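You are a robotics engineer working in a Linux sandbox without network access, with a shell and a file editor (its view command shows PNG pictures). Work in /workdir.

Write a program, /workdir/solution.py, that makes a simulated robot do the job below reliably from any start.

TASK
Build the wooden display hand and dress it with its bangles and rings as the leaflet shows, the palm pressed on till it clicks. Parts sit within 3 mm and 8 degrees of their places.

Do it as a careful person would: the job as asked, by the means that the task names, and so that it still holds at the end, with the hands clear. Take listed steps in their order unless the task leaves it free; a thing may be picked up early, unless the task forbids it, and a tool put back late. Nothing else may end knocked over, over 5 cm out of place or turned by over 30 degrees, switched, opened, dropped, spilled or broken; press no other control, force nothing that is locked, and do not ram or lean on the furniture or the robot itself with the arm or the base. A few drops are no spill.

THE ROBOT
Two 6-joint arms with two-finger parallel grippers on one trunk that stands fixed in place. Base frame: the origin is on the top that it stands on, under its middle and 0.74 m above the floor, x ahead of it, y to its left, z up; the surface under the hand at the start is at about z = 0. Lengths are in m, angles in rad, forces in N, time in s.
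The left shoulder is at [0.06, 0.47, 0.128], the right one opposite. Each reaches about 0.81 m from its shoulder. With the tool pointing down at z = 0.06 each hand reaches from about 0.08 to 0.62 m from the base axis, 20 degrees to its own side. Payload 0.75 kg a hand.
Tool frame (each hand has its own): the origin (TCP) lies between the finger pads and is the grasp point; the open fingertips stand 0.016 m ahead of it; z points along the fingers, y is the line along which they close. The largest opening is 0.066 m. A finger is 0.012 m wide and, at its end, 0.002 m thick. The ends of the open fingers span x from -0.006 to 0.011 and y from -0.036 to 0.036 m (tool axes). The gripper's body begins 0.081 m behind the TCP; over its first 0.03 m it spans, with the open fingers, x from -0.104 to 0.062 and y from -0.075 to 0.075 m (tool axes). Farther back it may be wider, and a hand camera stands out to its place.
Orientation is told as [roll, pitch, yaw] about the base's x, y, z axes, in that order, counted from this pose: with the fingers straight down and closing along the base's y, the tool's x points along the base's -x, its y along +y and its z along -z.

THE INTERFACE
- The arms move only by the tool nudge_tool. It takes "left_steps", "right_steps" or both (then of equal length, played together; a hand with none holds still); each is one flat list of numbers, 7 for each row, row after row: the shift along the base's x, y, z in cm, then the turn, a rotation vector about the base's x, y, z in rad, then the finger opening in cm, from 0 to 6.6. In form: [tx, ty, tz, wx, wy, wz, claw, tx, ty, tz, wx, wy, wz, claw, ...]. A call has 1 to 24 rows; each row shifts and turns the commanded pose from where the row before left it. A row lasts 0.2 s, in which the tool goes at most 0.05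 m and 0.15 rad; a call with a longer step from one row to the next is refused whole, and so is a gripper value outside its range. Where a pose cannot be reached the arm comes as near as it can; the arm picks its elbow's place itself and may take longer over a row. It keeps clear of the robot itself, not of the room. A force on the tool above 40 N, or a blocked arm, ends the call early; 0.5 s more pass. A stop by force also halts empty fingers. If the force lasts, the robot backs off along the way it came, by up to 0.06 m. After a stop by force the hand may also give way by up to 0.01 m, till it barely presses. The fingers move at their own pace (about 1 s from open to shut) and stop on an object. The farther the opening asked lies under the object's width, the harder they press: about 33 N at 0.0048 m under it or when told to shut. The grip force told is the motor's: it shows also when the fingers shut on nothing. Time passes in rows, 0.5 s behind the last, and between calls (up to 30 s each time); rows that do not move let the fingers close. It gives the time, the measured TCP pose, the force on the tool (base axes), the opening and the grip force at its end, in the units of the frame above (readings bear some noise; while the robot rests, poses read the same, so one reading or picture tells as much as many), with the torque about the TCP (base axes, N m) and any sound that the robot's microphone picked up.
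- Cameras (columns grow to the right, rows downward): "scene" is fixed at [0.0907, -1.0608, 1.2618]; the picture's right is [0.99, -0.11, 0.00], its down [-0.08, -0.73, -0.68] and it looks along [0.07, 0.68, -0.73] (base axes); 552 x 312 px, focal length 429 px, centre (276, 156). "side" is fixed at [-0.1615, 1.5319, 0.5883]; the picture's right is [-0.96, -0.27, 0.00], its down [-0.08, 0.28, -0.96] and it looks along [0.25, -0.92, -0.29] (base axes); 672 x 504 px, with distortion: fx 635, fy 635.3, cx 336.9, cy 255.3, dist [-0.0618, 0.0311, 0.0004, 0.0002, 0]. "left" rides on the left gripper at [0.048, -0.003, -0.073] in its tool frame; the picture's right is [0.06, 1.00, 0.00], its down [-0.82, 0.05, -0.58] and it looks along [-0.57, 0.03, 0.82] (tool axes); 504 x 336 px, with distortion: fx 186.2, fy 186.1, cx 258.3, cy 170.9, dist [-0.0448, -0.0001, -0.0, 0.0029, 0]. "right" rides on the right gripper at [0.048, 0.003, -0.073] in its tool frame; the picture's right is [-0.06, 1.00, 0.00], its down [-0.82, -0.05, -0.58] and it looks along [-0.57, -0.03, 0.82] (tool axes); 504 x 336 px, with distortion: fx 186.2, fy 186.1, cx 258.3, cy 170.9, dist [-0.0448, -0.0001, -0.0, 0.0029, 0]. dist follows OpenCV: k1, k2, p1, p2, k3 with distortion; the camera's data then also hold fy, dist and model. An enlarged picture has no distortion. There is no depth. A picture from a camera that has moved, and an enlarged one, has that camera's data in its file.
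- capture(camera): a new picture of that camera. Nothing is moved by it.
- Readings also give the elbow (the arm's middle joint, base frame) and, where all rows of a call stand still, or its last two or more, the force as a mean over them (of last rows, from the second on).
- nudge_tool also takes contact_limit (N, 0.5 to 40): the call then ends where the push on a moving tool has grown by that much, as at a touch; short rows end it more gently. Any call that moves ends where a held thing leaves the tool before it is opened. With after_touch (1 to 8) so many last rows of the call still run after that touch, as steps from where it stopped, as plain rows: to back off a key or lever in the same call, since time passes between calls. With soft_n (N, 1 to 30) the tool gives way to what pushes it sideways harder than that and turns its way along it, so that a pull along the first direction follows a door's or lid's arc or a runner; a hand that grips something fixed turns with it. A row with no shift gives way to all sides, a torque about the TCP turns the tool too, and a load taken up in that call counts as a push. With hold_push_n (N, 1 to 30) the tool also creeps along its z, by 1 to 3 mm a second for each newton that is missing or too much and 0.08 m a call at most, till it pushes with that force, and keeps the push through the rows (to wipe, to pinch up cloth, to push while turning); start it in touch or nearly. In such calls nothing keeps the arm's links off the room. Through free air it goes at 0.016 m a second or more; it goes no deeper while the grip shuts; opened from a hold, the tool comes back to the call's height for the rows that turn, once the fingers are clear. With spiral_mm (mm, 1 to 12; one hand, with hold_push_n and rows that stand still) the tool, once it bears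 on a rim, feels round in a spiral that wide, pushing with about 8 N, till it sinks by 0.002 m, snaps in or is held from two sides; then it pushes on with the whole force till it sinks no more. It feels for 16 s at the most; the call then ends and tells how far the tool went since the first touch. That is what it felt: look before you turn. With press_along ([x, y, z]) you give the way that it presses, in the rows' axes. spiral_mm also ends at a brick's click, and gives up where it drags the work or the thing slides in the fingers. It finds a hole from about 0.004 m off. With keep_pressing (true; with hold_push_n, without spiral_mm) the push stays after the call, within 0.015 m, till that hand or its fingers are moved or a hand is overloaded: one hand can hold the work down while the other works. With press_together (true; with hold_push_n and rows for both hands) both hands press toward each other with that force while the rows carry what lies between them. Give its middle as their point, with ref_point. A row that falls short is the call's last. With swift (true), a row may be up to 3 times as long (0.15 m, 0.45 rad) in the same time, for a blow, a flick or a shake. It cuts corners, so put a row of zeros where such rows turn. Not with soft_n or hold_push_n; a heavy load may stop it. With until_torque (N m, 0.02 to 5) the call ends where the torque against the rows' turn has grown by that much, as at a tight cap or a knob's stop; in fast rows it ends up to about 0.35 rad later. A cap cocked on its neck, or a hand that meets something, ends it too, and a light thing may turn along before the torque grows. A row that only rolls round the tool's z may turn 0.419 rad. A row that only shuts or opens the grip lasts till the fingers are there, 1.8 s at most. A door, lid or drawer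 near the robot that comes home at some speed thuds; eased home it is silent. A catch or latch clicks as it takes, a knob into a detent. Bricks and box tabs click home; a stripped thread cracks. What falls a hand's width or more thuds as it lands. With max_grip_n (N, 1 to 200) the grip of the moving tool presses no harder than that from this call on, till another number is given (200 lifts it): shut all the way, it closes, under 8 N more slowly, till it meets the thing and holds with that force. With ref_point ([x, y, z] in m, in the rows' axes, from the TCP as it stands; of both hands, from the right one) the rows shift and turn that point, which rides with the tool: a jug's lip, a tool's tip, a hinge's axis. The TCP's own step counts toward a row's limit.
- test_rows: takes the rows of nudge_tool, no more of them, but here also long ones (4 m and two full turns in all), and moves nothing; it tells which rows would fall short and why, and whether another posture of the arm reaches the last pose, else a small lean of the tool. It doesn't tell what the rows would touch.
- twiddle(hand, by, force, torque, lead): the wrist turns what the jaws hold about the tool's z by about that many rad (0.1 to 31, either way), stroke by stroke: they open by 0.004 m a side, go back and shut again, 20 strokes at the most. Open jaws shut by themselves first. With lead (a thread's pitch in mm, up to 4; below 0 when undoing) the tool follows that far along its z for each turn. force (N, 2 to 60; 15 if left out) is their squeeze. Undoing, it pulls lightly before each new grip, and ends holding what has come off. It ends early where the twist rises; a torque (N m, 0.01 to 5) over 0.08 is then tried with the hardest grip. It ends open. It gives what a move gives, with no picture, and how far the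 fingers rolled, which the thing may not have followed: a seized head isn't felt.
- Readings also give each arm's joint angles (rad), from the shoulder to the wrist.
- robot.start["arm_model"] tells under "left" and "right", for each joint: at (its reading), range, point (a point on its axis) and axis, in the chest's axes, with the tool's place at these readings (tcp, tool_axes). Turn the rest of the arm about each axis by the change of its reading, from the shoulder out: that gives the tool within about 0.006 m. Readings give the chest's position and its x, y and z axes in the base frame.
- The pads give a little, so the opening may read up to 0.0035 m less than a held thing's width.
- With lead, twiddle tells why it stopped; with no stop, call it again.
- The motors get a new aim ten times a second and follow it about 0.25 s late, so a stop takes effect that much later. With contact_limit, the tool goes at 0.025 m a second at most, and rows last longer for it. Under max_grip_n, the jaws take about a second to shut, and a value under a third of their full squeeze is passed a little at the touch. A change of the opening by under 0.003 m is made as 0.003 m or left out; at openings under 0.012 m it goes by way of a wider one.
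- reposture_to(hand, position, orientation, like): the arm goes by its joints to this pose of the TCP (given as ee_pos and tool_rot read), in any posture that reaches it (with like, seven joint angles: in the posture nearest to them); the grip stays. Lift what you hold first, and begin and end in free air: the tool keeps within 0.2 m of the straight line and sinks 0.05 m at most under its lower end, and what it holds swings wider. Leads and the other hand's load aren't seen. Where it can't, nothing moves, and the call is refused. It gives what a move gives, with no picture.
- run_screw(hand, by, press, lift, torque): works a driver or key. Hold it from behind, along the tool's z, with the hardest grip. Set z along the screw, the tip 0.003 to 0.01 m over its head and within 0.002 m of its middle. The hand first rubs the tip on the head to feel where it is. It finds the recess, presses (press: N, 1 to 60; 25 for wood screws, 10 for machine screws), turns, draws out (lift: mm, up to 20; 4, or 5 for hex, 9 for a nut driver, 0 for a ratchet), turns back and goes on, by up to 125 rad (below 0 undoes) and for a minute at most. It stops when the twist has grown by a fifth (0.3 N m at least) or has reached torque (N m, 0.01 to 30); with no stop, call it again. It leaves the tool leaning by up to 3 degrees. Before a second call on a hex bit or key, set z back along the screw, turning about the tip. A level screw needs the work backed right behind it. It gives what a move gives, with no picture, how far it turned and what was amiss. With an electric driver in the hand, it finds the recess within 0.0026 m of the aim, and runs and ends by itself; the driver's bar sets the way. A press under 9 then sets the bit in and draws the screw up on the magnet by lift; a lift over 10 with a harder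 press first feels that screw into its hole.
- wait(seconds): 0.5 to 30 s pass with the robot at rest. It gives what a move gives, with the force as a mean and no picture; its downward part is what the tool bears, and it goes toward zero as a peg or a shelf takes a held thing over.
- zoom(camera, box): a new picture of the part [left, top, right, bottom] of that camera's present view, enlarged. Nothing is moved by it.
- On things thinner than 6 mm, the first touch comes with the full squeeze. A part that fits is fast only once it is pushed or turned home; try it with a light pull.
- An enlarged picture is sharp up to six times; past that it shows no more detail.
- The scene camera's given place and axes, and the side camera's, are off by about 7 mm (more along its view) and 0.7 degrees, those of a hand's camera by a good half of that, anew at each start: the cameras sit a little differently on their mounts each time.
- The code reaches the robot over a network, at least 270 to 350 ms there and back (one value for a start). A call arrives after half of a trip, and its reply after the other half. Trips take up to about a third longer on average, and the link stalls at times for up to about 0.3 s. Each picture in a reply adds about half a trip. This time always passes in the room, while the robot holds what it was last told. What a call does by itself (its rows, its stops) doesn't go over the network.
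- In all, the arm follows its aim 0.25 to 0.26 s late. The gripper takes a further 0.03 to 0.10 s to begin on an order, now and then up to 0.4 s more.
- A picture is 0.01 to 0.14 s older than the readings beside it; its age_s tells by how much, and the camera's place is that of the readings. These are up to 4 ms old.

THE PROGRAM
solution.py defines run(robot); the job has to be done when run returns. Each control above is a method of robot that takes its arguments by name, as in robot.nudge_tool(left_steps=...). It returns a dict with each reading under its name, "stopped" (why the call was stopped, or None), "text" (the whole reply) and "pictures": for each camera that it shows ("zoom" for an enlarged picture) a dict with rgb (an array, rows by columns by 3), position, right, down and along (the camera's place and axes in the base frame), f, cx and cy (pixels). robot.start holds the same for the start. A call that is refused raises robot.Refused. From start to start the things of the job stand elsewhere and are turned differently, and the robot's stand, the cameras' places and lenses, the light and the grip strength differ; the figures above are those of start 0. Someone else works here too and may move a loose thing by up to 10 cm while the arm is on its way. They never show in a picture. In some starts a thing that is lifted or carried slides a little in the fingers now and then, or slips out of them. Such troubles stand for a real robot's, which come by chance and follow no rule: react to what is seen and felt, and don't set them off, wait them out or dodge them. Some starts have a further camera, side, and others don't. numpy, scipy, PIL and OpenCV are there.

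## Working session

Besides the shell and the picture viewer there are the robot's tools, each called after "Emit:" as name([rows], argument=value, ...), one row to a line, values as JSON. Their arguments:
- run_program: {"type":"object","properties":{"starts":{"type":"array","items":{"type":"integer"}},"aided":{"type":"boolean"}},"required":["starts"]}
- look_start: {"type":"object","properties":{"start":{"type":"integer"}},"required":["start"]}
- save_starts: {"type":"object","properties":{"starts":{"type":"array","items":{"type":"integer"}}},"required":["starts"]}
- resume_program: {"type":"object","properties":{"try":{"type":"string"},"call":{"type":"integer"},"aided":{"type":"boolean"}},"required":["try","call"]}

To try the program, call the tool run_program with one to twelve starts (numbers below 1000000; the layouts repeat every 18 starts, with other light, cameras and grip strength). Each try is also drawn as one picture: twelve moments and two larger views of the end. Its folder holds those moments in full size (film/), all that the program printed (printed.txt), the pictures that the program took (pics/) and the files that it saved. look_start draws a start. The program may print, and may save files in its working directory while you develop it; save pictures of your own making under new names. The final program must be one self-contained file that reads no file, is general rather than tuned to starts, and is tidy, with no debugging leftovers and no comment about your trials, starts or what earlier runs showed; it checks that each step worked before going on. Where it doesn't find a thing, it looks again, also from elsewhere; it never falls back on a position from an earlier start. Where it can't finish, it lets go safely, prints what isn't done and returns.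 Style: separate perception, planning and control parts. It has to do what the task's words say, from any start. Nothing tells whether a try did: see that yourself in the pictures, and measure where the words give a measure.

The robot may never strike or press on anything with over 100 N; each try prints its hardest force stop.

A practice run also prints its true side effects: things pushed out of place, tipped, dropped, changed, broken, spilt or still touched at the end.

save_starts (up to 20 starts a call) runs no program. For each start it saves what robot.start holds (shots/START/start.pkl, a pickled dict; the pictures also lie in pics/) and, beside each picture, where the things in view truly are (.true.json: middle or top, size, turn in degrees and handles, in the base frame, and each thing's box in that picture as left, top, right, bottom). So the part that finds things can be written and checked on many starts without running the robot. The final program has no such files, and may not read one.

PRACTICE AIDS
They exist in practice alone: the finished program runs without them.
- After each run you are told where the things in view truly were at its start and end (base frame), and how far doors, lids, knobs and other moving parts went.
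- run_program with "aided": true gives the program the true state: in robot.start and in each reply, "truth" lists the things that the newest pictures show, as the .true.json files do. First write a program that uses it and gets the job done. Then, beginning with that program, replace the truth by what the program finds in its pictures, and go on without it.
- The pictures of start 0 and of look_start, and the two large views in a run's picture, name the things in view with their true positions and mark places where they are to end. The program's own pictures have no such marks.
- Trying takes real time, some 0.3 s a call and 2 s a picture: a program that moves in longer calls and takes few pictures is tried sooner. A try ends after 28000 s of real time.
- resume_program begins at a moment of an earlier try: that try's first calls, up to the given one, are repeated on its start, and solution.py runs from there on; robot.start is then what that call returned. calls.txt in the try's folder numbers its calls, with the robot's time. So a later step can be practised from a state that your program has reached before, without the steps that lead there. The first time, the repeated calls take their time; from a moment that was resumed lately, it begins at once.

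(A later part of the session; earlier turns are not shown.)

```bash
cd /workdir && cat src/55_eyes.py src/57_finder.py src/60_room.py
```

```text
LEAST_SUPPORT = {"leaflet": 0.96, "case": 0.86, **dict.fromkeys(BANGLES, 0.68)}


class Eyes:
    """Takes pictures and keeps the belief in step with them."""

    def __init__(self, robot, arms, belief):
        self.robot, self.arms, self.belief = robot, arms, belief
        self.lenses, self.mounts = {}, {}
        for side, arm in arms.items():
            data = robot.start["pictures"][side]
            self.lenses[side] = data
            self.mounts[side] = inverse(arm.pose) @ camera_pose(data)
            belief.put(side + " camera", side, self.mounts[side], spread(3.5, 0.35))
            belief.put(side + " jaws", side, np.eye(4), spread(0.2, 0.1))

    def picture(self, side, points=None, margin=0.02):
        """A picture of a hand's camera, enlarged around the points if any are given."""
        lens = self.lenses[side]
        if points is None:
            data = self.robot.capture(camera=side)["pictures"][side]
        else:
            size = np.array(lens["rgb"].shape[1::-1], float)
            seen = apply(inverse(self.belief.pose(side + " camera")), points)
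            depth = np.maximum(seen[:, 2:], 0.03)
            rays = np.clip(seen[:, :2] / depth, -2, 2)
            pixels = rays * (1 + lens["dist"][0] * norm(rays)[:, None] ** 2) * lens["f"] + (lens["cx"], lens["cy"])
            pad = margin * lens["f"] / depth
            low, high = np.maximum((pixels - pad).min(0), 0), np.minimum((pixels + pad).max(0), size)
            half = size * np.clip(((high - low) / size).max(), 1 / 5, 0.95) / 2
            middle = np.clip((low + high) / 2, half, size - half)
            box = [round(float(x), 1) for x in (*(middle - half), *(middle + half))]
            data = self.robot.zoom(camera=side, box=box)["pictures"]["zoom"]
        arm, camera = self.arms[side], camera_pose(data)
        self.mounts[side] = stepped(self.mounts[side], 0.15 * step_between(self.mounts[side], inverse(arm.pose) @ camera))
        arm.stand_at(camera @ inverse(self.mounts[side]))
        self.belief.age()
        return Picture(data, side + " camera")

    def in_view(self, camera, but=()):
        """All shapes that may hide something, with their poses in the camera."""
        view = inverse(self.belief.pose(camera))
        shapes = [(KIT[name].shape, view @ self.belief.pose(name)) for name in self.belief.things() if name not in but]
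        for side, arm in self.arms.items():
            hand = view @ self.belief.pose(side)
            shapes.append((jaws_shape(arm.opening, (72, 65, 52, 0)), hand))
            if camera != side + " camera":
                shapes.append((GRIPPER_BODY, hand))
        return shapes

    def fit(self, picture, name):
        camera = picture.camera
        return Fit(picture, KIT[name].shape, self.belief.between(camera, name), self.belief.doubt(camera, name),
                   self.in_view(camera, [name]))

    def track(self, picture, name):
        """Fit a thing where it is believed, or else where it shows clearly better if it has been moved or has slid."""
        belief, fit = self.belief, self.fit(picture, name)
        if fit.share < 0.3 or fit.support > 0.93 and fit.surprise < 4:
            return fit
        cov, parent = belief.cov.copy(), belief.parents[name]
        if parent in self.arms:
            belief.loosen(name, spread(3, 5), TIP)
        else:
            belief.loosen(name, spread((1, 1, 0.4), 2) if parent else spread((12, 12, 0.3), (0.2, 0.2, 8)))
        moved = self.fit(picture, name)
        better = moved.score > 1.1 * fit.score or fit.surprise > 4
        if better and moved.support > LEAST_SUPPORT.get(name, 0.85):
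            return moved
        belief.cov = cov
        return fit

    def accept(self, name, fit, least):
        seen = fit.support >= least and (fit.share >= 0.15 or len(fit.outline) > 40) and fit.surprise < 7
        if seen:
            self.belief.absorb(name, fit)
        return seen

    def confirm(self, picture, name, least=0.55):
        """Whether the picture shows the thing about where it is believed; if so the belief is sharpened."""
        return self.accept(name, self.track(picture, name), least)

    def follow_stand(self, picture, name):
        """Find a thing and all that it rests on again; they may have given a little."""
        stand = [*self.belief.bearers(name), name]
        self.belief.loosen(stand[0], spread((0.3, 0.3, 0.05), (0.03, 0.03, 0.15)))
        self.belief.loosen(name, spread((0.15, 0.15, 0.03), 0.1))
        return [self.confirm(picture, thing) for thing in stand][-1]

    def look(self, side, name, margin=0.02, least=0.55):
        """Whether a close picture shows the thing about where it is believed."""
        picture = self.picture(side, apply(self.belief.pose(name), KIT[name].skin), margin)
        return self.confirm(picture, name, least)

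    def find_jaws(self, picture, side):
        """Learn how a camera stands to a hand from the jaws in its view."""
        name, camera = side + " jaws", picture.camera
        fit = Fit(picture, jaws_shape(self.arms[side].opening, (42, 0)), self.belief.between(camera, name),
                  self.belief.doubt(camera, name))
        if fit.support > 0.88:
            self.belief.absorb(name, fit)
        return fit.support > 0.88


def resting_poses(name):
    """The ways in which a thing can rest on the table, each with the turns that look different."""
    tilts = (95, -95) if name == "palm" else (0, 90) if KIT[name].girth < 0.03 else (0,)
    for tilt in tilts:
        R = rx(tilt * DEG)
        rest = pose(UP * max(-(KIT[name].shape.corners @ R[2]).min(), 0), R)
        yaws = np.arange(0, 360, 15) if tilt or name in ("foot", "board", "case") else [0]
        yield [pose((0, 0, 0), rz(yaw * DEG)) @ rest for yaw in yaws]


class Finder:
    """Finds the things whose places are not known."""

    def __init__(self, belief, eyes):
        self.belief, self.eyes = belief, eyes
        belief.missing = ["leaflet", "foot", "board", "palm", "wrist", *BANGLES, "case"]
        self.redness, self.leads, self.followed = {}, [], []
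        self.cells = np.array([(x, y, 0) for x in np.arange(-0.1, 0.66, 0.05) for y in np.arange(-0.55, 0.56, 0.05)])
        self.seen = np.zeros(len(self.cells), bool)

    def miss(self, name):
        self.belief.missing = sorted({*self.belief.missing, name}, key=lambda name: (-KIT[name].girth, name))
        self.start_over()

    def start_over(self):
        self.seen[:], self.leads, self.followed = False, [], []

    def next_target(self, around):
        """Where to look next: at the unseen table around a point, then at patches that could not be made out."""
        unseen = self.cells[~self.seen]
        if len(unseen):
            target = unseen[((cdist(unseen, unseen) < 0.12) @ np.exp(-norm(unseen - around) / 0.12)).argmax()]
            self.seen |= norm(self.cells - target) < 0.06
            return target
        for name, spot in self.leads:
            if name in self.belief.missing and all(norm(spot - other) > 0.06 for other in self.followed):
                self.followed.append(spot)
                return spot if len(self.followed) < 6 else None
        return None

    def best_guess(self, picture, name, parent, guesses, deviations, share=0.55):
        """The best fit that starts from one of the guessed poses, and that guess. Unlikely fits count for nothing."""
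        belief, camera = self.belief, picture.camera
        view, doubt = belief.between(camera, parent), belief.doubt(camera, parent)
        others = self.eyes.in_view(camera, [name])
        fits = []
        for guess in guesses:
            A, own = adjoint(inverse(guess)), adjoint(pose((0, 0, 0), guess[:3, :3].T)) * deviations
            fit = Fit(picture, KIT[name].shape, view @ guess, A @ doubt @ A.T + own @ own.T, others)
            if fit.share < share or fit.surprise > 5:
                fit.support, fit.score = 0.0, -np.inf
            fits.append((fit, guess))
        return max(fits, key=lambda pair: pair[0].score)

    def locate(self, picture, name, guesses):
        """Believe the thing on the table if a guess leads to a good fit. Only a sure fit also corrects the arm."""
        turn = 7 if len(guesses) > 1 else 0
        level, loose = spread((30, 30, 0.3), (0.2, 0.2, turn)), spread((40, 40, 15), (3, 3, turn))
        fit, guess = self.best_guess(picture, name, None, guesses, loose if name in SCENERY else level)
        if fit.support < LEAST_SUPPORT.get(name, 0.8):
            return False
        mask = picture.silhouette(KIT[name].shape, fit.placed)
        if picture.clutter(picture.surroundings(mask)) > 0.45 or name in BANGLES and not self.same_bangle(name, picture, mask):
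            return False
        self.belief.put(name, None, guess, loose if name in SCENERY or fit.support < 0.88 else level)
        self.belief.absorb(name, fit)
        if name == "foot" and not self.face_foot(picture):
            return False
        self.belief.missing.remove(name)
        return True

    def same_bangle(self, name, picture, mask):
        """Whether a bangle is nearest in colour to the one that was first given this name."""
        redness = np.tanh(tint(picture, mask)[1] / 0.3)
        self.redness.setdefault(name, redness)
        return min(self.redness, key=lambda other: abs(self.redness[other] - redness)) == name

    def recognise(self, side, name):
        """Whether a close picture shows a thing about where it is believed."""
        picture = self.eyes.picture(side, apply(self.belief.pose(name), KIT[name].skin))
        return self.eyes.confirm(picture, name, 0.7) and (name != "foot" or self.face_foot(picture))

    def face_foot(self, picture):
        """Turn the believed foot to where its bright name plate shows."""
        belief, angles = self.belief, np.arange(0, 360, 2) * DEG
        circle = np.c_[50.2 * np.sin(angles), -50.2 * np.cos(angles), np.full(180, FOOT_TOP)] * MM
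        pixels = picture.project(apply(belief.between(picture.camera, "foot"), circle))
        tones = picture.across(picture.tones, pixels, pixels, [0])[:, 0]
        brass = (tones[:, 0] + 2 * tones[:, 2]) * picture.holds(pixels)
        brass = np.convolve(np.r_[brass[-14:], brass, brass[:14]], np.ones(29) / 29, "valid")
        if brass.max() < np.median(brass) + 60:
            return False
        belief.turn("foot", angles[brass.argmax()])
        belief.loosen("foot", spread(0, (0, 0, 8)))
        return self.eyes.confirm(picture, "foot")

    def on_bearer(self, side, name, seat):
        """Whether a part shows on its bearer, at its seat or above it."""
        belief, bearer = self.belief, seat.bearer
        guesses = [seat.lifted(height) for height in np.arange(0, seat.entry, 0.007)]
        points = [apply(belief.pose(bearer) @ T, KIT[name].skin) for T in (seat.lifted(-0.015), guesses[-1])]
        picture = self.eyes.picture(side, np.vstack(points))
        self.eyes.follow_stand(picture, seat.stand)
        play = spread((0.8, 0.8, 2.5), (2.5, 2.5, 2.5 if name == "palm" else 0))
        fit, guess = self.best_guess(picture, name, bearer, guesses, play, 0.25)
        if fit.support < 0.7 or (inverse(guesses[0]) @ belief.between(bearer, picture.camera) @ fit.placed)[2, 3] < -0.005:
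            return False
        belief.put(name, bearer, guess, play)
        belief.absorb(name, fit)
        return True

    def sort_bangles(self):
        found = sorted(BANGLES, key=self.redness.get, reverse=True)
        self.belief.rename(found, BANGLES)
        self.redness = {new: self.redness[old] for old, new in zip(found, BANGLES)}

    def read_board(self, side):
        """Tell the fingers on the board apart by their lengths, and the rings by their colours."""
        belief = self.belief
        picture = self.eyes.picture(side, apply(belief.pose("board"), block(110, 52, 0, 100).reshape(-1, 3) * MM), 0.01)
        if not self.eyes.confirm(picture, "board", 0.7):
            return False
        play, holes = spread((0.4, 0.4, 0.2), (1, 1, 0)), [pose(np.array(hole) * MM) for hole in BOARD_HOLES]
        fits = [[self.best_guess(picture, name, "board", [hole], play)[0] for hole in holes] for name in FINGERS]
        _, places = linear_sum_assignment([[-max(fit.score, 0) for fit in row] for row in fits])
        places[[0, 2]] = np.sort(places[[0, 2]])
        if min(row[k].support for row, k in zip(fits, places)) < 0.7:
            return False
        for name, k in zip(FINGERS, places):
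            belief.put(name, "board", holes[k], play)
        rings = [name for name, _, _ in RINGS]
        for name, post in zip(rings, BOARD_POSTS):
            belief.put(name, "board", pose(np.array(post) * MM), spread((0.6, 0.6, 0.2), 0.2))
        if not all(self.eyes.confirm(picture, name) for name in rings):
            return False
        masks = {name: picture.silhouette(RING, belief.between(picture.camera, name)) for name in rings}
        belief.rename(sorted(rings, key=lambda name: -tint(picture, masks[name])[2]), rings)
        return True

    def check(self, picture, room):
        """Follow the known things on the table in a wide picture. Returns those that plainly are not there."""
        belief, gone = self.belief, []
        eye = belief.pose(picture.camera)[:3, 3]
        for name in sorted(belief.things(), key=lambda name: -KIT[name].girth):
            if belief.parents[name] is None and name not in SCENERY and KIT[name].girth > 0.02:
                fit, middle = self.eyes.track(picture, name), belief.middle(name)
                self.eyes.accept(name, fit, 0.85)
                plain = fit.share > 0.7 and norm(eye - middle) < 0.4 and room.sees(eye, middle, KIT[name].shape.radius)
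                if plain and fit.support < 0.35:
                    gone.append(name)
        return gone

    def scan(self, side, room):
        """Take a wide picture, check the known things in it and look for the missing ones."""
        belief, eyes, camera = self.belief, self.eyes, side + " camera"
        picture = eyes.picture(side)
        eyes.find_jaws(picture, side)
        self.check(picture, room)
        if "leaflet" in belief.missing:
            self.locate(picture, "leaflet", [pose((x, y, 0), rz(yaw * DEG)) for x in (0.52, 0.6)
                                             for y in np.arange(-0.45, 0.5, 0.1) for yaw in (-105, -90, -75)])
        view = TableView(picture, belief.pose(camera))
        view.cover(jaws_shape(belief.arms[side].opening, (90, 65, 52, 0)), belief.between(camera, side), 6)
        view.cover_balls(room.balls)
        self.seen |= view.shows(self.cells) | (room.distances(self.cells) < 0.02)
        covered = set()
        for name in [name for name in belief.missing if name != "leaflet"]:
            for known in set(belief.things()) - covered:
                view.cover(KIT[known].shape, belief.between(camera, known), 3)
                covered.add(known)
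            self.examine(side, name, view, room)

    def examine(self, side, name, view, room):
        """Look closely at each patch that may be the thing."""
        shape, rests = KIT[name].shape, list(resting_poses(name))
        height = FOOT_TOP * MM if name == "foot" else apply(rests[0][0], shape.middle)[2]
        for spot in view.spots(KIT[name], height):
            if room.distances(spot[None])[0] < 0 or any(norm(spot - lead) < 1e-6 for _, lead in self.leads):
                continue
            picture = self.eyes.picture(side, spot[None], 1.1 * shape.radius + 0.015)
            for rest in rests:
                if self.locate(picture, name, [shifted(T, (spot - apply(T, shape.middle)) * (1, 1, 0)) for T in rest]):
                    return
            self.leads.append((name, spot))


# ======================================================================================
# Planning: free space, paths and viewpoints
# ======================================================================================

OPEN = 0.066
BODY_BALLS = np.array([*[(x, y, -88, 17) for x in (-9, 7) for y in range(-63, 64, 21)],
                       (30, 0, -89, 12), (47, 0, -85, 16), (-12, 0, -120, 34), (-8, 0, -155, 34), (-58, 0, -122, 22),
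                       *[(x, y, z, 22) for x, z in ((-80, -121), (-99, -112)) for y in (-10, 10)]]) * MM
JAW_BACKS = (0.7, 5, 10, 16, 24, 34, 46, 60, 76)
NIMBLE = np.r_[np.repeat(np.interp(JAW_BACKS, (10, 76), (4, 1.5)), 8), np.ones(len(BODY_BALLS))]


def hand_balls(opening):
    """Balls (x, y, z, radius) that fill the jaws and the gripper's body, in the tool's frame."""
    balls = []
    for back in JAW_BACKS:
        low, high, inner, thick = jaw_section(min(back, 65))
        for x in np.linspace(low + thick / 4, high - thick / 4, 4):
            balls += [(x, side * (opening / MM / 2 + inner + thick / 2), JAW_TIP - back, thick / 2) for side in (1, -1)]
    return np.vstack([np.array(balls) * MM, BODY_BALLS])


def moved_balls(T, balls):
    return np.c_[apply(T, balls[:, :3]), balls[:, 3]]


def arm_balls(points):
    """Balls along the upper arm, then along the forearm."""
    return np.vstack([np.c_[np.linspace(points[1], points[2], 8), np.full(8, 0.048)],
                      np.c_[np.linspace(points[2], points[3], 9)[1:], np.full(8, 0.036)]])


def ball_gaps(a, b):
    return (cdist(a[:, :3], b[:, :3]) - b[:, 3]).min(1) - a[:, 3]


def other_side(side):
    return "left" if side == "right" else "right"


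class Room:
    """What one arm has to keep clear of, as believed now."""

    def __init__(self, belief, side, opening=None, ignore=(), alone=False, reserved=()):
        self.kin = belief.arms[side].kin
        self.hand = hand_balls(belief.arms[side].opening if opening is None else opening)
        self.load = np.zeros((0, 4))
        placed = [(np.eye(4), solid) for solid in self.furniture(belief)]
        for name in belief.things():
            if name in ignore:
                continue
            if belief.root(name) == side:
                skin = apply(belief.between(side, name), KIT[name].skin)
                self.load = np.vstack([self.load, np.c_[skin, np.zeros(len(skin))]])
            else:
                placed += [(belief.pose(name), solid) for solid in KIT[name].solids]
        views = np.array([inverse(T @ solid.local) for T, solid in placed])
        self.turns, self.shifts = views[:, :3, :3].reshape(-1, 3).T, views[:, :3, 3]
        self.sizes = np.array([solid.sizes for _, solid in placed])
        self.balls = np.c_[np.linspace((0, 0, 0.06), (-0.17, 0, 0.55), 18), np.full(18, 0.032)]
        self.balls = np.vstack([self.balls, (-0.12, 0, 0.63, 0.08)])
        lowest = (apply(belief.pose(side), np.vstack([self.hand, self.load])[:, :3]))[:, 2].min()
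        self.floor = np.clip(lowest - 0.03, 0, ROD_TOP * MM) if belief.lacks_parts() else 0
        mate = belief.arms[other_side(side)]
        for joints in [] if alone else [belief.true_joints(mate.side), *reserved]:
            T, points, _ = mate.kin.chain(joints)
            balls = np.vstack([moved_balls(T, hand_balls(mate.opening))[::3], arm_balls(points)])
            self.balls = np.vstack([self.balls, np.c_[balls[:, :3], np.minimum(balls[:, 3] * 1.6, balls[:, 3] + 0.012)]])

    @staticmethod
    def furniture(belief):
        """The robot's own stands and the screen behind the table; until found, wherever the leaflet may be."""
        solids = [drum(48, 0, 75)]
        for arm in belief.arms.values():
            x, y, _ = arm.kin.shoulder / MM
            solids += [drum(110, 0, 22, at=pose((x, y, 0))), drum(72, 0, 95, at=pose((x, y, 0))),
                       Solid(75, 60, 0, 70, at=pose((x - 130, y, 0)))]
        if "leaflet" in belief:
            back = max(belief.pose("leaflet")[0, 3] / MM + 105, 660)
            return solids + [Solid(50, 900, 0, 480, at=pose((back + 50, 0, 0)))]
        return solids + [Solid(50, 900, 0, 480, at=pose((710, 0, 0))), Solid(100, 450, 0, 270, at=pose((610, 250, 0)))]

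    def distances(self, points):
        p = np.abs((points @ self.turns).reshape(len(points), -1, 3) + self.shifts) - self.sizes[:, :3]
        flat = np.hypot(*np.maximum(p[..., :2], 0).T).T + np.minimum(p[..., :2].max(2), 0) - self.sizes[:, 3]
        flat = np.maximum(flat, -flat - self.sizes[:, 4])
        return (np.hypot(np.maximum(flat, 0), np.maximum(p[..., 2], 0))
                + np.minimum(np.maximum(flat, p[..., 2]), 0)).min(1)

    def gaps(self, balls, floor=0.0):
        solids = np.minimum(self.distances(balls[:, :3]), balls[:, 2] - floor) - balls[:, 3]
        return np.minimum(solids, ball_gaps(balls, self.balls))

    def clearance(self, joints, working=False):
        """Least distance of the arm, its hand and its load from anything. At work the jaws need less room."""
        T, points, _ = self.kin.chain(joints)
        hand, links = moved_balls(T, self.hand if working else np.vstack([self.hand, self.load])), arm_balls(points)
        gaps = self.gaps(np.vstack([hand, links[4:]]), self.floor)
        if working:
            gaps[:len(hand)] = (gaps[:len(hand)] + 1.5 * MM) * NIMBLE
        out = (points[3] - points[0]) @ rz(joints[0])[:, 0]
        return min(gaps.min(), ball_gaps(hand, links[:-3]).min() + 0.005, out - 0.05)

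    def passes(self, a, b, room):
        n = int(np.abs((b - a) * (0.6, 0.6, 0.45, 0.2, 0.25, 0.12)).sum() / 0.02) + 2
        order = sorted(range(1, n), key=lambda i: -(i & -i))
        return all(self.clearance(a + (b - a) * i / n) >= room for i in order)

    def path(self, start, goal):
        """Joint waypoints from start to goal, or None."""
        room = min(0.028, self.clearance(start) - 0.002, self.clearance(goal) - 0.002)
        if self.passes(start, goal, room):
            return [start, goal]
        chance = np.random.default_rng(0)
        trees = [[[start]], [[goal]]]
        for attempt in range(400):
            own, far = trees[attempt % 2], trees[1 - attempt % 2]
            if attempt < 8:
                branch = own[0]
                via = self.kin.solve(shifted(self.kin.forward(branch[-1]), UP * 0.05 * (1 + attempt // 2)))
            else:
                branch = own[chance.integers(len(own))]
                via = branch[-1] + (far[0][0] - branch[-1]) * chance.uniform(0, 0.7, 6) + chance.normal(0, 0.25, 6)
            via = np.clip(via, self.kin.low, self.kin.high)
            if self.clearance(via) < 0.03 or not self.passes(branch[-1], via, room if len(branch) == 1 else 0.025):
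                continue
            own.append(branch + [via])
            for end in sorted(far, key=lambda b: np.abs(b[-1] - via).max() + len(b))[:3]:
                if self.passes(via, end[-1], room if len(end) == 1 else 0.025):
                    route = own[-1] + end[::-1]
                    return route[::-1] if attempt % 2 else route
        return None

    def sees(self, eye, target, short=0.035):
        """Whether the line of sight is free until shortly before the target."""
        line = np.linspace(eye, target + unit(eye - target) * short, 24)
        return self.gaps(np.c_[line, np.full(24, 0.003)]).min() > 0

    def viewpoint(self, start, mount, target, cost, distances=(0.17, 0.22, 0.28, 0.36), short=0.035, aside=17 * DEG):
        """Joints from which the hand's camera sees a target; cost rates the direction toward the camera."""
        options = []
        base = heading(target - self.kin.shoulder)
        for azimuth in base + np.arange(-180, 180, 15) * DEG:
            for slant in np.arange(5, 86, 10) * DEG:
                sight = tool_axes(azimuth, slant)
                rating = cost(-sight[:, 2])
                if not np.isfinite(rating):
                    continue
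                for roll in (0, np.pi / 2, -np.pi / 2, 0.9 * np.pi, -0.9 * np.pi):
                    R = sight @ rz(roll) @ ry(aside)
                    for distance in distances:
                        eye = target - sight[:, 2] * distance
                        joints = self.kin.solve(pose(eye - R @ mount[:3, 3], R))
                        if self.kin.margin(joints) > 0.08:
                            options.append((rating + 4 * distance + 0.2 * np.abs(joints - start).max(), joints, eye))
        for _, joints, eye in sorted(options, key=lambda option: option[0]):
            if self.clearance(joints) > 0.03 and self.sees(eye, target, short):
                return joints
        return None
```

```bash
cd /workdir && cat src/65_plans.py src/75_scout.py
```

```text
# ======================================================================================
# Planning: grasps, seats and the place of the foot
# ======================================================================================

STAND_OFF = pose((0, 0, -0.055))
TURNS = [pose((0, 0, 0), rz(a)) for a in np.arange(0, 360, 15) * DEG]
PLACES = np.array([(x, y, 0) for x in np.arange(0.16, 0.45, 0.04) for y in np.arange(-0.44, 0.45, 0.04)])


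def in_metres(T):
    return pose(T[:3, 3] * MM, T[:3, :3])


class Grasp:
    """The tool's pose in a part's frame, with the opening before (mm), the part's width (mm) and the squeeze (N)."""

    def __init__(self, point, axes, beyond, opening, width, squeeze, merit, back=STAND_OFF):
        self.pose = pose(np.array(point) * MM, axes) @ pose(UP * beyond * MM - TIP)
        self.opening, self.width, self.squeeze, self.merit = opening * MM, width * MM, squeeze, merit
        self.back = back


def grasps(name):
    """The ways to hold a part; a round part may be turned freely in each."""
    def tilted(tilts, best):
        return [(tool_axes(0, t * DEG), abs(np.sin(t * DEG)), -abs(t - best) / 60) for t in tilts]

    if name == "foot":
        return [Grasp((0, 0, z), rz(a) @ axes, 11, 30, 5, 200, 2 * merit - z / 100, pose(-UP * (150 - z) * MM))
                for z in (48, 108) for a in (0, np.pi) for axes, _, merit in tilted((12, 25, 40), 25)]
    if name == "wrist":
        return [Grasp((0, 0, 42), axes, 6 * lean, 66, 56.5, 200, merit)
                for axes, lean, merit in tilted((-15, 0, 15, 30, 45, 60, 70), 20)]
    if name == "palm":
        socket = SOCKETS["thumb"]
        return [Grasp(apply(socket, (-1, 0, -4.5)), socket[:3, :3] @ rz(face * lean * DEG) @ rx(face * (90 + tilt) * DEG) @ rz(face * roll),
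                      5.5, 29, 23.6, 200, -0.1 * roll - abs(lean - 19) / 30 - abs(tilt - 10) / 60)
                for face in (1, -1) for lean in (13, 19, 25) for tilt in (0, 10, 20) for roll in (np.pi / 2, -np.pi / 2)]
    if name in BANGLES:
        return [Grasp((0, y, 5.5 + 3 * lean), axes, 0, 22, 4.8, 200, merit)
                for y in (32.1, -32.1) for axes, lean, merit in tilted((-15, 0, 15, 30, 45), 10)]
    if name in DIGITS:
        radius, length, _ = DIGITS[name]
        return [Grasp((0, 0, 0.55 * length), axes, 4.5, 2 * radius + 14, 1.92 * radius, 200, merit)
                for axes, _, merit in tilted((0, 15, 30, 45, 60, 75), 30)]
    return [Grasp((0, 0, 1.8 + 4 * lean), axes, 0, 33, 22.6, 18, merit)
            for axes, lean, merit in tilted((0, 10, 20, 30, 40, 50, 60), 20)]


class Seat:
    """A part's place on its bearer. Heights above it, in mm: where the two first meet, and where to let go."""

    def __init__(self, bearer, place, entry, release=0.0, nose=0.0, stand=None):
        self.bearer, self.stand, self.pose = bearer, stand or bearer, in_metres(place)
        self.entry, self.release, self.nose = entry * MM, release * MM, UP * nose * MM

    def lifted(self, height):
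        return self.pose @ pose(UP * height)


SEATS = {"wrist": Seat("foot", pose(UP * FOOT_TOP), ROD_TOP - FOOT_TOP),
         **{name: Seat("wrist", pose(UP * BANGLE_TOP * i), WRIST_TOP - BANGLE_TOP * i, 58 - BANGLE_TOP * i)
            for i, name in enumerate(BANGLES)},
         "palm": Seat("foot", pose(UP * (FOOT_TOP + WRIST_TOP)), ROD_TOP - FOOT_TOP - WRIST_TOP, stand="wrist"),
         **{name: Seat("palm", SOCKETS[name], PEG, nose=-PEG) for name in DIGITS},
         **{name: Seat(finger, pose(UP * RING_TOP * i), DIGITS[finger][1] - RING_TOP * i, 6)
            for name, finger, i in RINGS}}
PRESS_POINTS = {"palm": np.array([-5, 0, 92]) * MM, **{name: UP * size[1] * MM for name, size in DIGITS.items()}}
HOVER = 0.03


def seat_offset(belief, name):
    """Where a part's leading end is in the frame of its seat, and by how much the part leans there."""
    seat = SEATS[name]
    T = inverse(seat.pose) @ belief.between(seat.bearer, name)
    return apply(T, seat.nose) - seat.nose, angle_between(T[:3, 2], UP)


def turns(name):
    return TURNS[:1] if name in ("palm", "foot") else TURNS


def ease(kin, poses, spare):
    """How well the joints follow a run of tool poses; minus infinity if they cannot."""
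    joints = np.array([kin.solve(T) for T in poses])
    margin = min(kin.margin(q) for q in joints)
    if margin < spare or np.abs(np.diff(joints, axis=0)).max(initial=0) > 1:
        return -np.inf
    return 1.5 * np.sqrt(min(margin, 0.45) / 0.45) - np.abs(joints[0]) @ (0, 0, 0, 0.15, 0, 0.06)


def best_of(room, options, spare=0.04):
    """Of (merit, tool poses, choice), the rating and the choice that the arm manages best."""
    rated = [(merit + ease(room.kin, poses, spare), poses, choice) for merit, poses, choice in options]
    best = (-np.inf, None)
    for rating, poses, choice in sorted(rated, key=lambda option: -option[0]):
        if rating <= best[0]:
            break
        clear = min(room.clearance(room.kin.solve(T), True) for T in poses)
        rating -= 1.5 * max(1 - clear / 0.025, 0)
        if clear > min(0.006, spare) and rating > best[0]:
            best = (rating, choice)
    return best


class Planner:
    """Chooses the hand, the grasp and the way onto the seat."""

    def __init__(self, belief):
        self.belief = belief
        self.failed = []

    def seat_poses(self, name, hold, bearer=None):
        """Tool poses over the seat, at the release and drawn back, for a tool pose in the part's frame."""
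        seat = SEATS[name]
        bearer = self.belief.pose(seat.bearer) if bearer is None else bearer
        over, down = (bearer @ seat.lifted(height) @ hold for height in (seat.entry + HOVER, seat.release))
        return [over, down, down @ STAND_OFF]

    def seating(self, side, name, hold, width, spare):
        """Rating and turn of a held part on its seat."""
        room = Room(self.belief, side, width + 0.004, [name, "wrist"] if name in BANGLES else [name], True)
        return best_of(room, [(0, self.seat_poses(name, turn @ hold), turn) for turn in turns(name)], spare)

    def picking(self, side, name, grasp, spare):
        """Rating and tool pose, in the part's frame, for taking it from where it is."""
        options, part = [], self.belief.pose(name)
        for turn in turns(name):
            T = part @ turn @ grasp.pose
            misses = sum(norm(step_between(T, other) * (20, 20, 20, 1, 1, 1)) < 0.3 for other in self.failed)
            if T[2, 2] < 0:
                options.append((grasp.merit - 0.3 * misses, [T @ STAND_OFF, T, shifted(T, UP * 0.05)], turn @ grasp.pose))
        return best_of(Room(self.belief, side, grasp.opening, [name], True), options, spare)

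    def fetching(self, name):
        """Rating, and the side, grasp and tool pose in the part's frame that serve best for taking and seating."""
        best, choice = -np.inf, None
        for spare in (0.1, 0.03):
            for side in self.belief.arms:
                for grasp in sorted(grasps(name), key=lambda grasp: -grasp.merit):
                    rating, hold = self.picking(side, name, grasp, spare) if grasp.merit + 3 > best else (-np.inf, None)
                    if rating + 1.5 > best:
                        rating += self.seating(side, name, grasp.pose, grasp.width, spare)[0]
                        if rating > best:
                            best, choice = rating, (side, grasp, hold)
            if choice:
                break
        return best, choice

    def pressing(self, name, point):
        """Side and tool pose, in the part's frame, that set the shut fingertips on a point of it."""
        choices = []
        for side in self.belief.arms:
            options = []
            for tilt in (0, 12, 24, 36):
                for turn in TURNS:
                    hold = pose(point, turn[:3, :3] @ tool_axes(0, tilt * DEG)) @ pose(-TIP)
                    poses = [self.belief.pose(name) @ shifted(hold, UP * h) for h in (0.04, 0.004)]
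                    options.append((-tilt / 60, poses, (side, hold)))
            choices.append(best_of(Room(self.belief, side, 0.0, [name], True), options))
        return max(choices, key=lambda choice: choice[0])[1]

    def laying(self, side, name):
        """A tool pose that lays the held part on a free spot of the table."""
        room, hold = Room(self.belief, side, None, [name], True), self.belief.between(name, side)
        spots = PLACES[room.distances(PLACES) > KIT[name].shape.radius + 0.03]
        spots = spots[np.argsort(np.abs(norm(spots - room.kin.shoulder) - 0.38))[:40:5]]
        rests = list(resting_poses(name))
        rests = rests[1][::2] if name in DIGITS else rests[0] + rests[1] if name == "palm" else rests[0]
        poses = [shifted(rest @ turn @ hold, spot - apply(rest, KIT[name].shape.middle) * (1, 1, 0))
                 for spot in spots for rest in rests for turn in turns(name)]
        return best_of(room, [(0, [shifted(T, UP * 0.05), T, T @ STAND_OFF], T) for T in poses if T[2, 2] < -0.2], 0.0)[1]


class FootPlanner:
    """Chooses where the foot should stand for the arms to reach all seats, and the strokes that slide it there."""

    def __init__(self, belief):
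        self.belief = belief

    @staticmethod
    def way(start, goal, n=8):
        step = step_between(start, goal)
        return [stepped(start, step * share) for share in np.linspace(0, 1, n + 1)]

    def holds(self, name):
        """Arm, tool pose in the part's frame and rating of the best few ways to take a part."""
        planner = Planner(self.belief)
        holds = [(arm.kin, grasp.pose, planner.picking(side, name, grasp, 0.1)[0])
                 for side, arm in self.belief.arms.items() for grasp in grasps(name)]
        return sorted(holds, key=lambda hold: -hold[2])

    def rehearse(self, foot):
        """Rating of the hardest steps if the foot stands like this."""
        belief = copy(self.belief)
        belief.locals, belief.parents = {**belief.locals, "foot": foot}, dict(belief.parents)
        ratings = []
        for name, seat in SEATS.items():
            if belief.parents[name] != seat.bearer and name in ("wrist", "palm", "thumb", "gold ring", "blue ring"):
                ratings.append(max(Planner(belief).fetching(name)[0], -3))
            belief.locals[name], belief.parents[name] = seat.pose, seat.bearer
        return min(ratings) / 2 + np.mean(ratings) - 8 * max(0.21 - foot[0, 3], 0)

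    def place(self):
        """Rating and pose of the place where the foot serves best, of those that it can be slid to."""
        start, planner = levelled(self.belief.pose("foot")), Planner(self.belief)
        room = Room(self.belief, "left", None, ["foot", *self.belief.resting_on("foot")], True)
        palm_holds = [hold for hold in self.holds("palm")[:14:2] if np.isfinite(hold[2])]
        options = []
        for spot in [start[:3, 3], *PLACES[np.abs(PLACES[:, 1]) < 0.16]]:
            gaps = room.distances(np.linspace(start[:3, 3], spot, 20) + UP * 0.004) - 0.066
            if gaps.min() < min(gaps[0], 0.026) - 0.002:
                continue
            reach = 5 * max(spot[0] - 0.28, 0) + 6 * max(0.21 - spot[0], 0) + 5 * max(abs(spot[1] - 0.03) - 0.04, 0)
            for turn in TURNS:
                goal = pose(spot, turn[:3, :3] @ start[:3, :3])
                effort = step_between(start, goal)
                effort = 1.5 * norm(effort[:3]) + 0.08 * norm(effort[3:]) + 0.3
                palm = max([rating + ease(kin, planner.seat_poses("palm", hold, goal), 0.1)
                            for kin, hold, rating in palm_holds], default=-np.inf)
                options.append((palm - reach - effort - 10 * max(0.04 - gaps[-1], 0), effort, goal))
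        tried = [(self.rehearse(start), start)]
        for _, effort, goal in sorted(options, key=lambda option: -option[0]):
            if len(tried) < 8 and all(norm(step_between(goal, T) * (8, 8, 0, 0, 0, 1)) > 0.45 for _, T in tried[1:]):
                tried.append((self.rehearse(goal) - effort, goal))
        return max(tried, key=lambda pair: pair[0])

    def stroke(self, goal):
        """Side, grasp and the foot's poses for the stroke that gets it farthest toward its place."""
        way = self.way(levelled(self.belief.pose("foot")), goal)
        choices = []
        for side in self.belief.arms:
            options = []
            for grasp in grasps("foot"):
                for n in range(2, len(way) + 1):
                    poses = [T @ grasp.pose for T in way[:n]]
                    options.append((grasp.merit + 0.3 * n, [poses[0] @ grasp.back, *poses, poses[-1] @ grasp.back],
                                    (side, grasp, way[0], way[n - 1])))
            choices.append(best_of(Room(self.belief, side, 0.03, ["foot"], True), options, 0.08))
        return max(choices, key=lambda choice: choice[0])[1]


# ======================================================================================
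# Control: looking around
# ======================================================================================


class Scout:
    """Brings the hands' cameras to where they see what has to be known."""

    def __init__(self, hands, eyes):
        self.hands, self.eyes, self.belief, self.arms = hands, eyes, eyes.belief, eyes.arms
        self.finder, self.doubted = Finder(self.belief, eyes), []

    def view(self, target, cost, distances, short=0.1, aside=15 * DEG):
        """Bring an empty hand's camera to see a point. Returns its side, or None if neither can."""
        belief = self.belief
        for side, arm in sorted(self.arms.items(), key=lambda item: norm(item[1].kin.shoulder - target)):
            mount = belief.locals[side + " camera"]
            joints = Room(belief, side, OPEN, alone=True).viewpoint(belief.true_joints(side), mount, target, cost,
                                                                    distances, short, aside)
            if joints is None or belief.resting_on(side):
                continue
            goal, arm.claw = arm.kin.forward(joints), OPEN
            if not Room(belief, side).sees((goal @ mount)[:3, 3], target, short):
                self.hands.park(other_side(side))
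            self.hands.reach(side, [goal])
            return side
        return None

    def views(self, target, rise, count, short=0.05):
        """Yields the side that sees a point, from a new direction each time."""
        used = []
        for _ in range(count):
            side = self.view(target, lambda way: 3 * abs(way[2] - rise) + sum(3 * max(way @ u, 0) ** 4 for u in used),
                             (0.24, 0.3, 0.38), short)
            if side:
                used.append(unit(self.belief.pose(side + " camera")[:3, 3] - target))
                yield side

    def watch(self, side, point, axis, poses):
        """Bring the other hand's camera to see a point from the side, across the working hand's own view."""
        belief, mate = self.belief, other_side(side)
        own = unit(np.cross(axis, np.cross(belief.pose(side + " camera")[:3, 3] - point, axis)))
        room = Room(belief, mate, OPEN, reserved=[self.arms[side].kin.solve(T) for T in poses])
        joints = room.viewpoint(belief.true_joints(mate), belief.locals[mate + " camera"], point,
                                lambda way: 2.5 * (way @ own) ** 2 + 2 * abs(way @ axis - 0.35))
        if joints is None:
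            raise Trouble("there is no free view of the work")
        self.arms[mate].claw = OPEN
        self.hands.go(mate, joints)

    def scan(self, side):
        self.finder.scan(side, Room(self.belief, side))

    def search(self, around):
        """Look over the table, from a point outward, until no part is missing."""
        for rise, distances in ((0.92, (0.38, 0.44)), (0.75, (0.34, 0.4)), (0.98, (0.28, 0.34))):
            while self.belief.lacks_parts() and (target := self.finder.next_target(around)) is not None:
                if side := self.view(target, lambda way: 4 * abs(way[2] - rise), distances, aside=9 * DEG):
                    self.scan(side)
            if not self.belief.lacks_parts():
                return
            self.finder.start_over()
            self.belief.unsettle()
        raise Trouble("not found: " + ", ".join(name for name in self.belief.missing if name not in SCENERY))

    def find_leaflet(self):
        for y in (0.22, 0.4, 0.0, -0.25):
            if "leaflet" in self.belief:
                return
            if side := self.view(np.array([0.52, y, 0.1]), lambda way: 6 * norm(way - (-0.6, 0, 0.8)), (0.5, 0.56), 0.25):
                self.scan(side)

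    def read_board(self):
        for front, rise in ((-1, 0.6), (1, 0.65), (-1, 0.8), (1, 0.45), (-1, 0.45)):
            best = self.belief.pose("board")[:3, :3] @ (0, front * np.sqrt(1 - rise ** 2), rise)
            side = self.view(self.belief.middle("board") + UP * 0.03, lambda way: 4 * norm(way - best), (0.32, 0.38))
            if side and self.finder.read_board(side):
                return side
            if front > 0:
                self.find_anew("board")
        raise Trouble("the fingers and rings on the board could not be told apart")

    def survey(self):
        """Find everything. The thumb comes last, when the fingers that it resembles are known."""
        for side in self.arms:
            self.scan(side)
        self.find_leaflet()
        self.finder.start_over()
        self.search(np.array([0.25, 0, 0]))
        self.finder.sort_bangles()
        self.finder.miss("leaflet")
        self.find_leaflet()
        side = self.read_board()
        self.finder.miss("thumb")
        self.scan(side)
        self.search(self.belief.middle("board"))

    def find_anew(self, name):
        around = self.belief.middle(name) * (1, 1, 0)
        self.finder.miss(name)
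        self.search(around)

    def still_there(self, name):
        return any(self.finder.recognise(side, name)
                   for side in self.views(self.belief.middle(name), 0.7, 2, KIT[name].shape.radius + 0.02))

    def make_sure_of(self, name):
        if not self.still_there(name):
            self.find_anew(name)

    def glance(self, side):
        """Before a hand goes down among the things, see that none of them has been moved."""
        gone = self.finder.check(self.eyes.picture(side), Room(self.belief, side))
        self.doubted = [name for name in gone if not self.finder.recognise(side, name)]
        if self.doubted:
            raise Trouble(f"the {self.doubted[0]} is not where it was")

    def settle_doubts(self):
        while self.doubted:
            self.make_sure_of(self.doubted.pop())

    def on_bearer(self, name, sides=()):
        """Whether a part is on its bearer, as the given cameras or else new views show."""
        seat = SEATS[name]
        middle = apply(self.belief.pose(seat.bearer) @ seat.pose, KIT[name].shape.middle)
        return any(self.finder.on_bearer(side, name, seat) for side in chain(sides, self.views(middle, 0.4, 2, 0.065)))
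```

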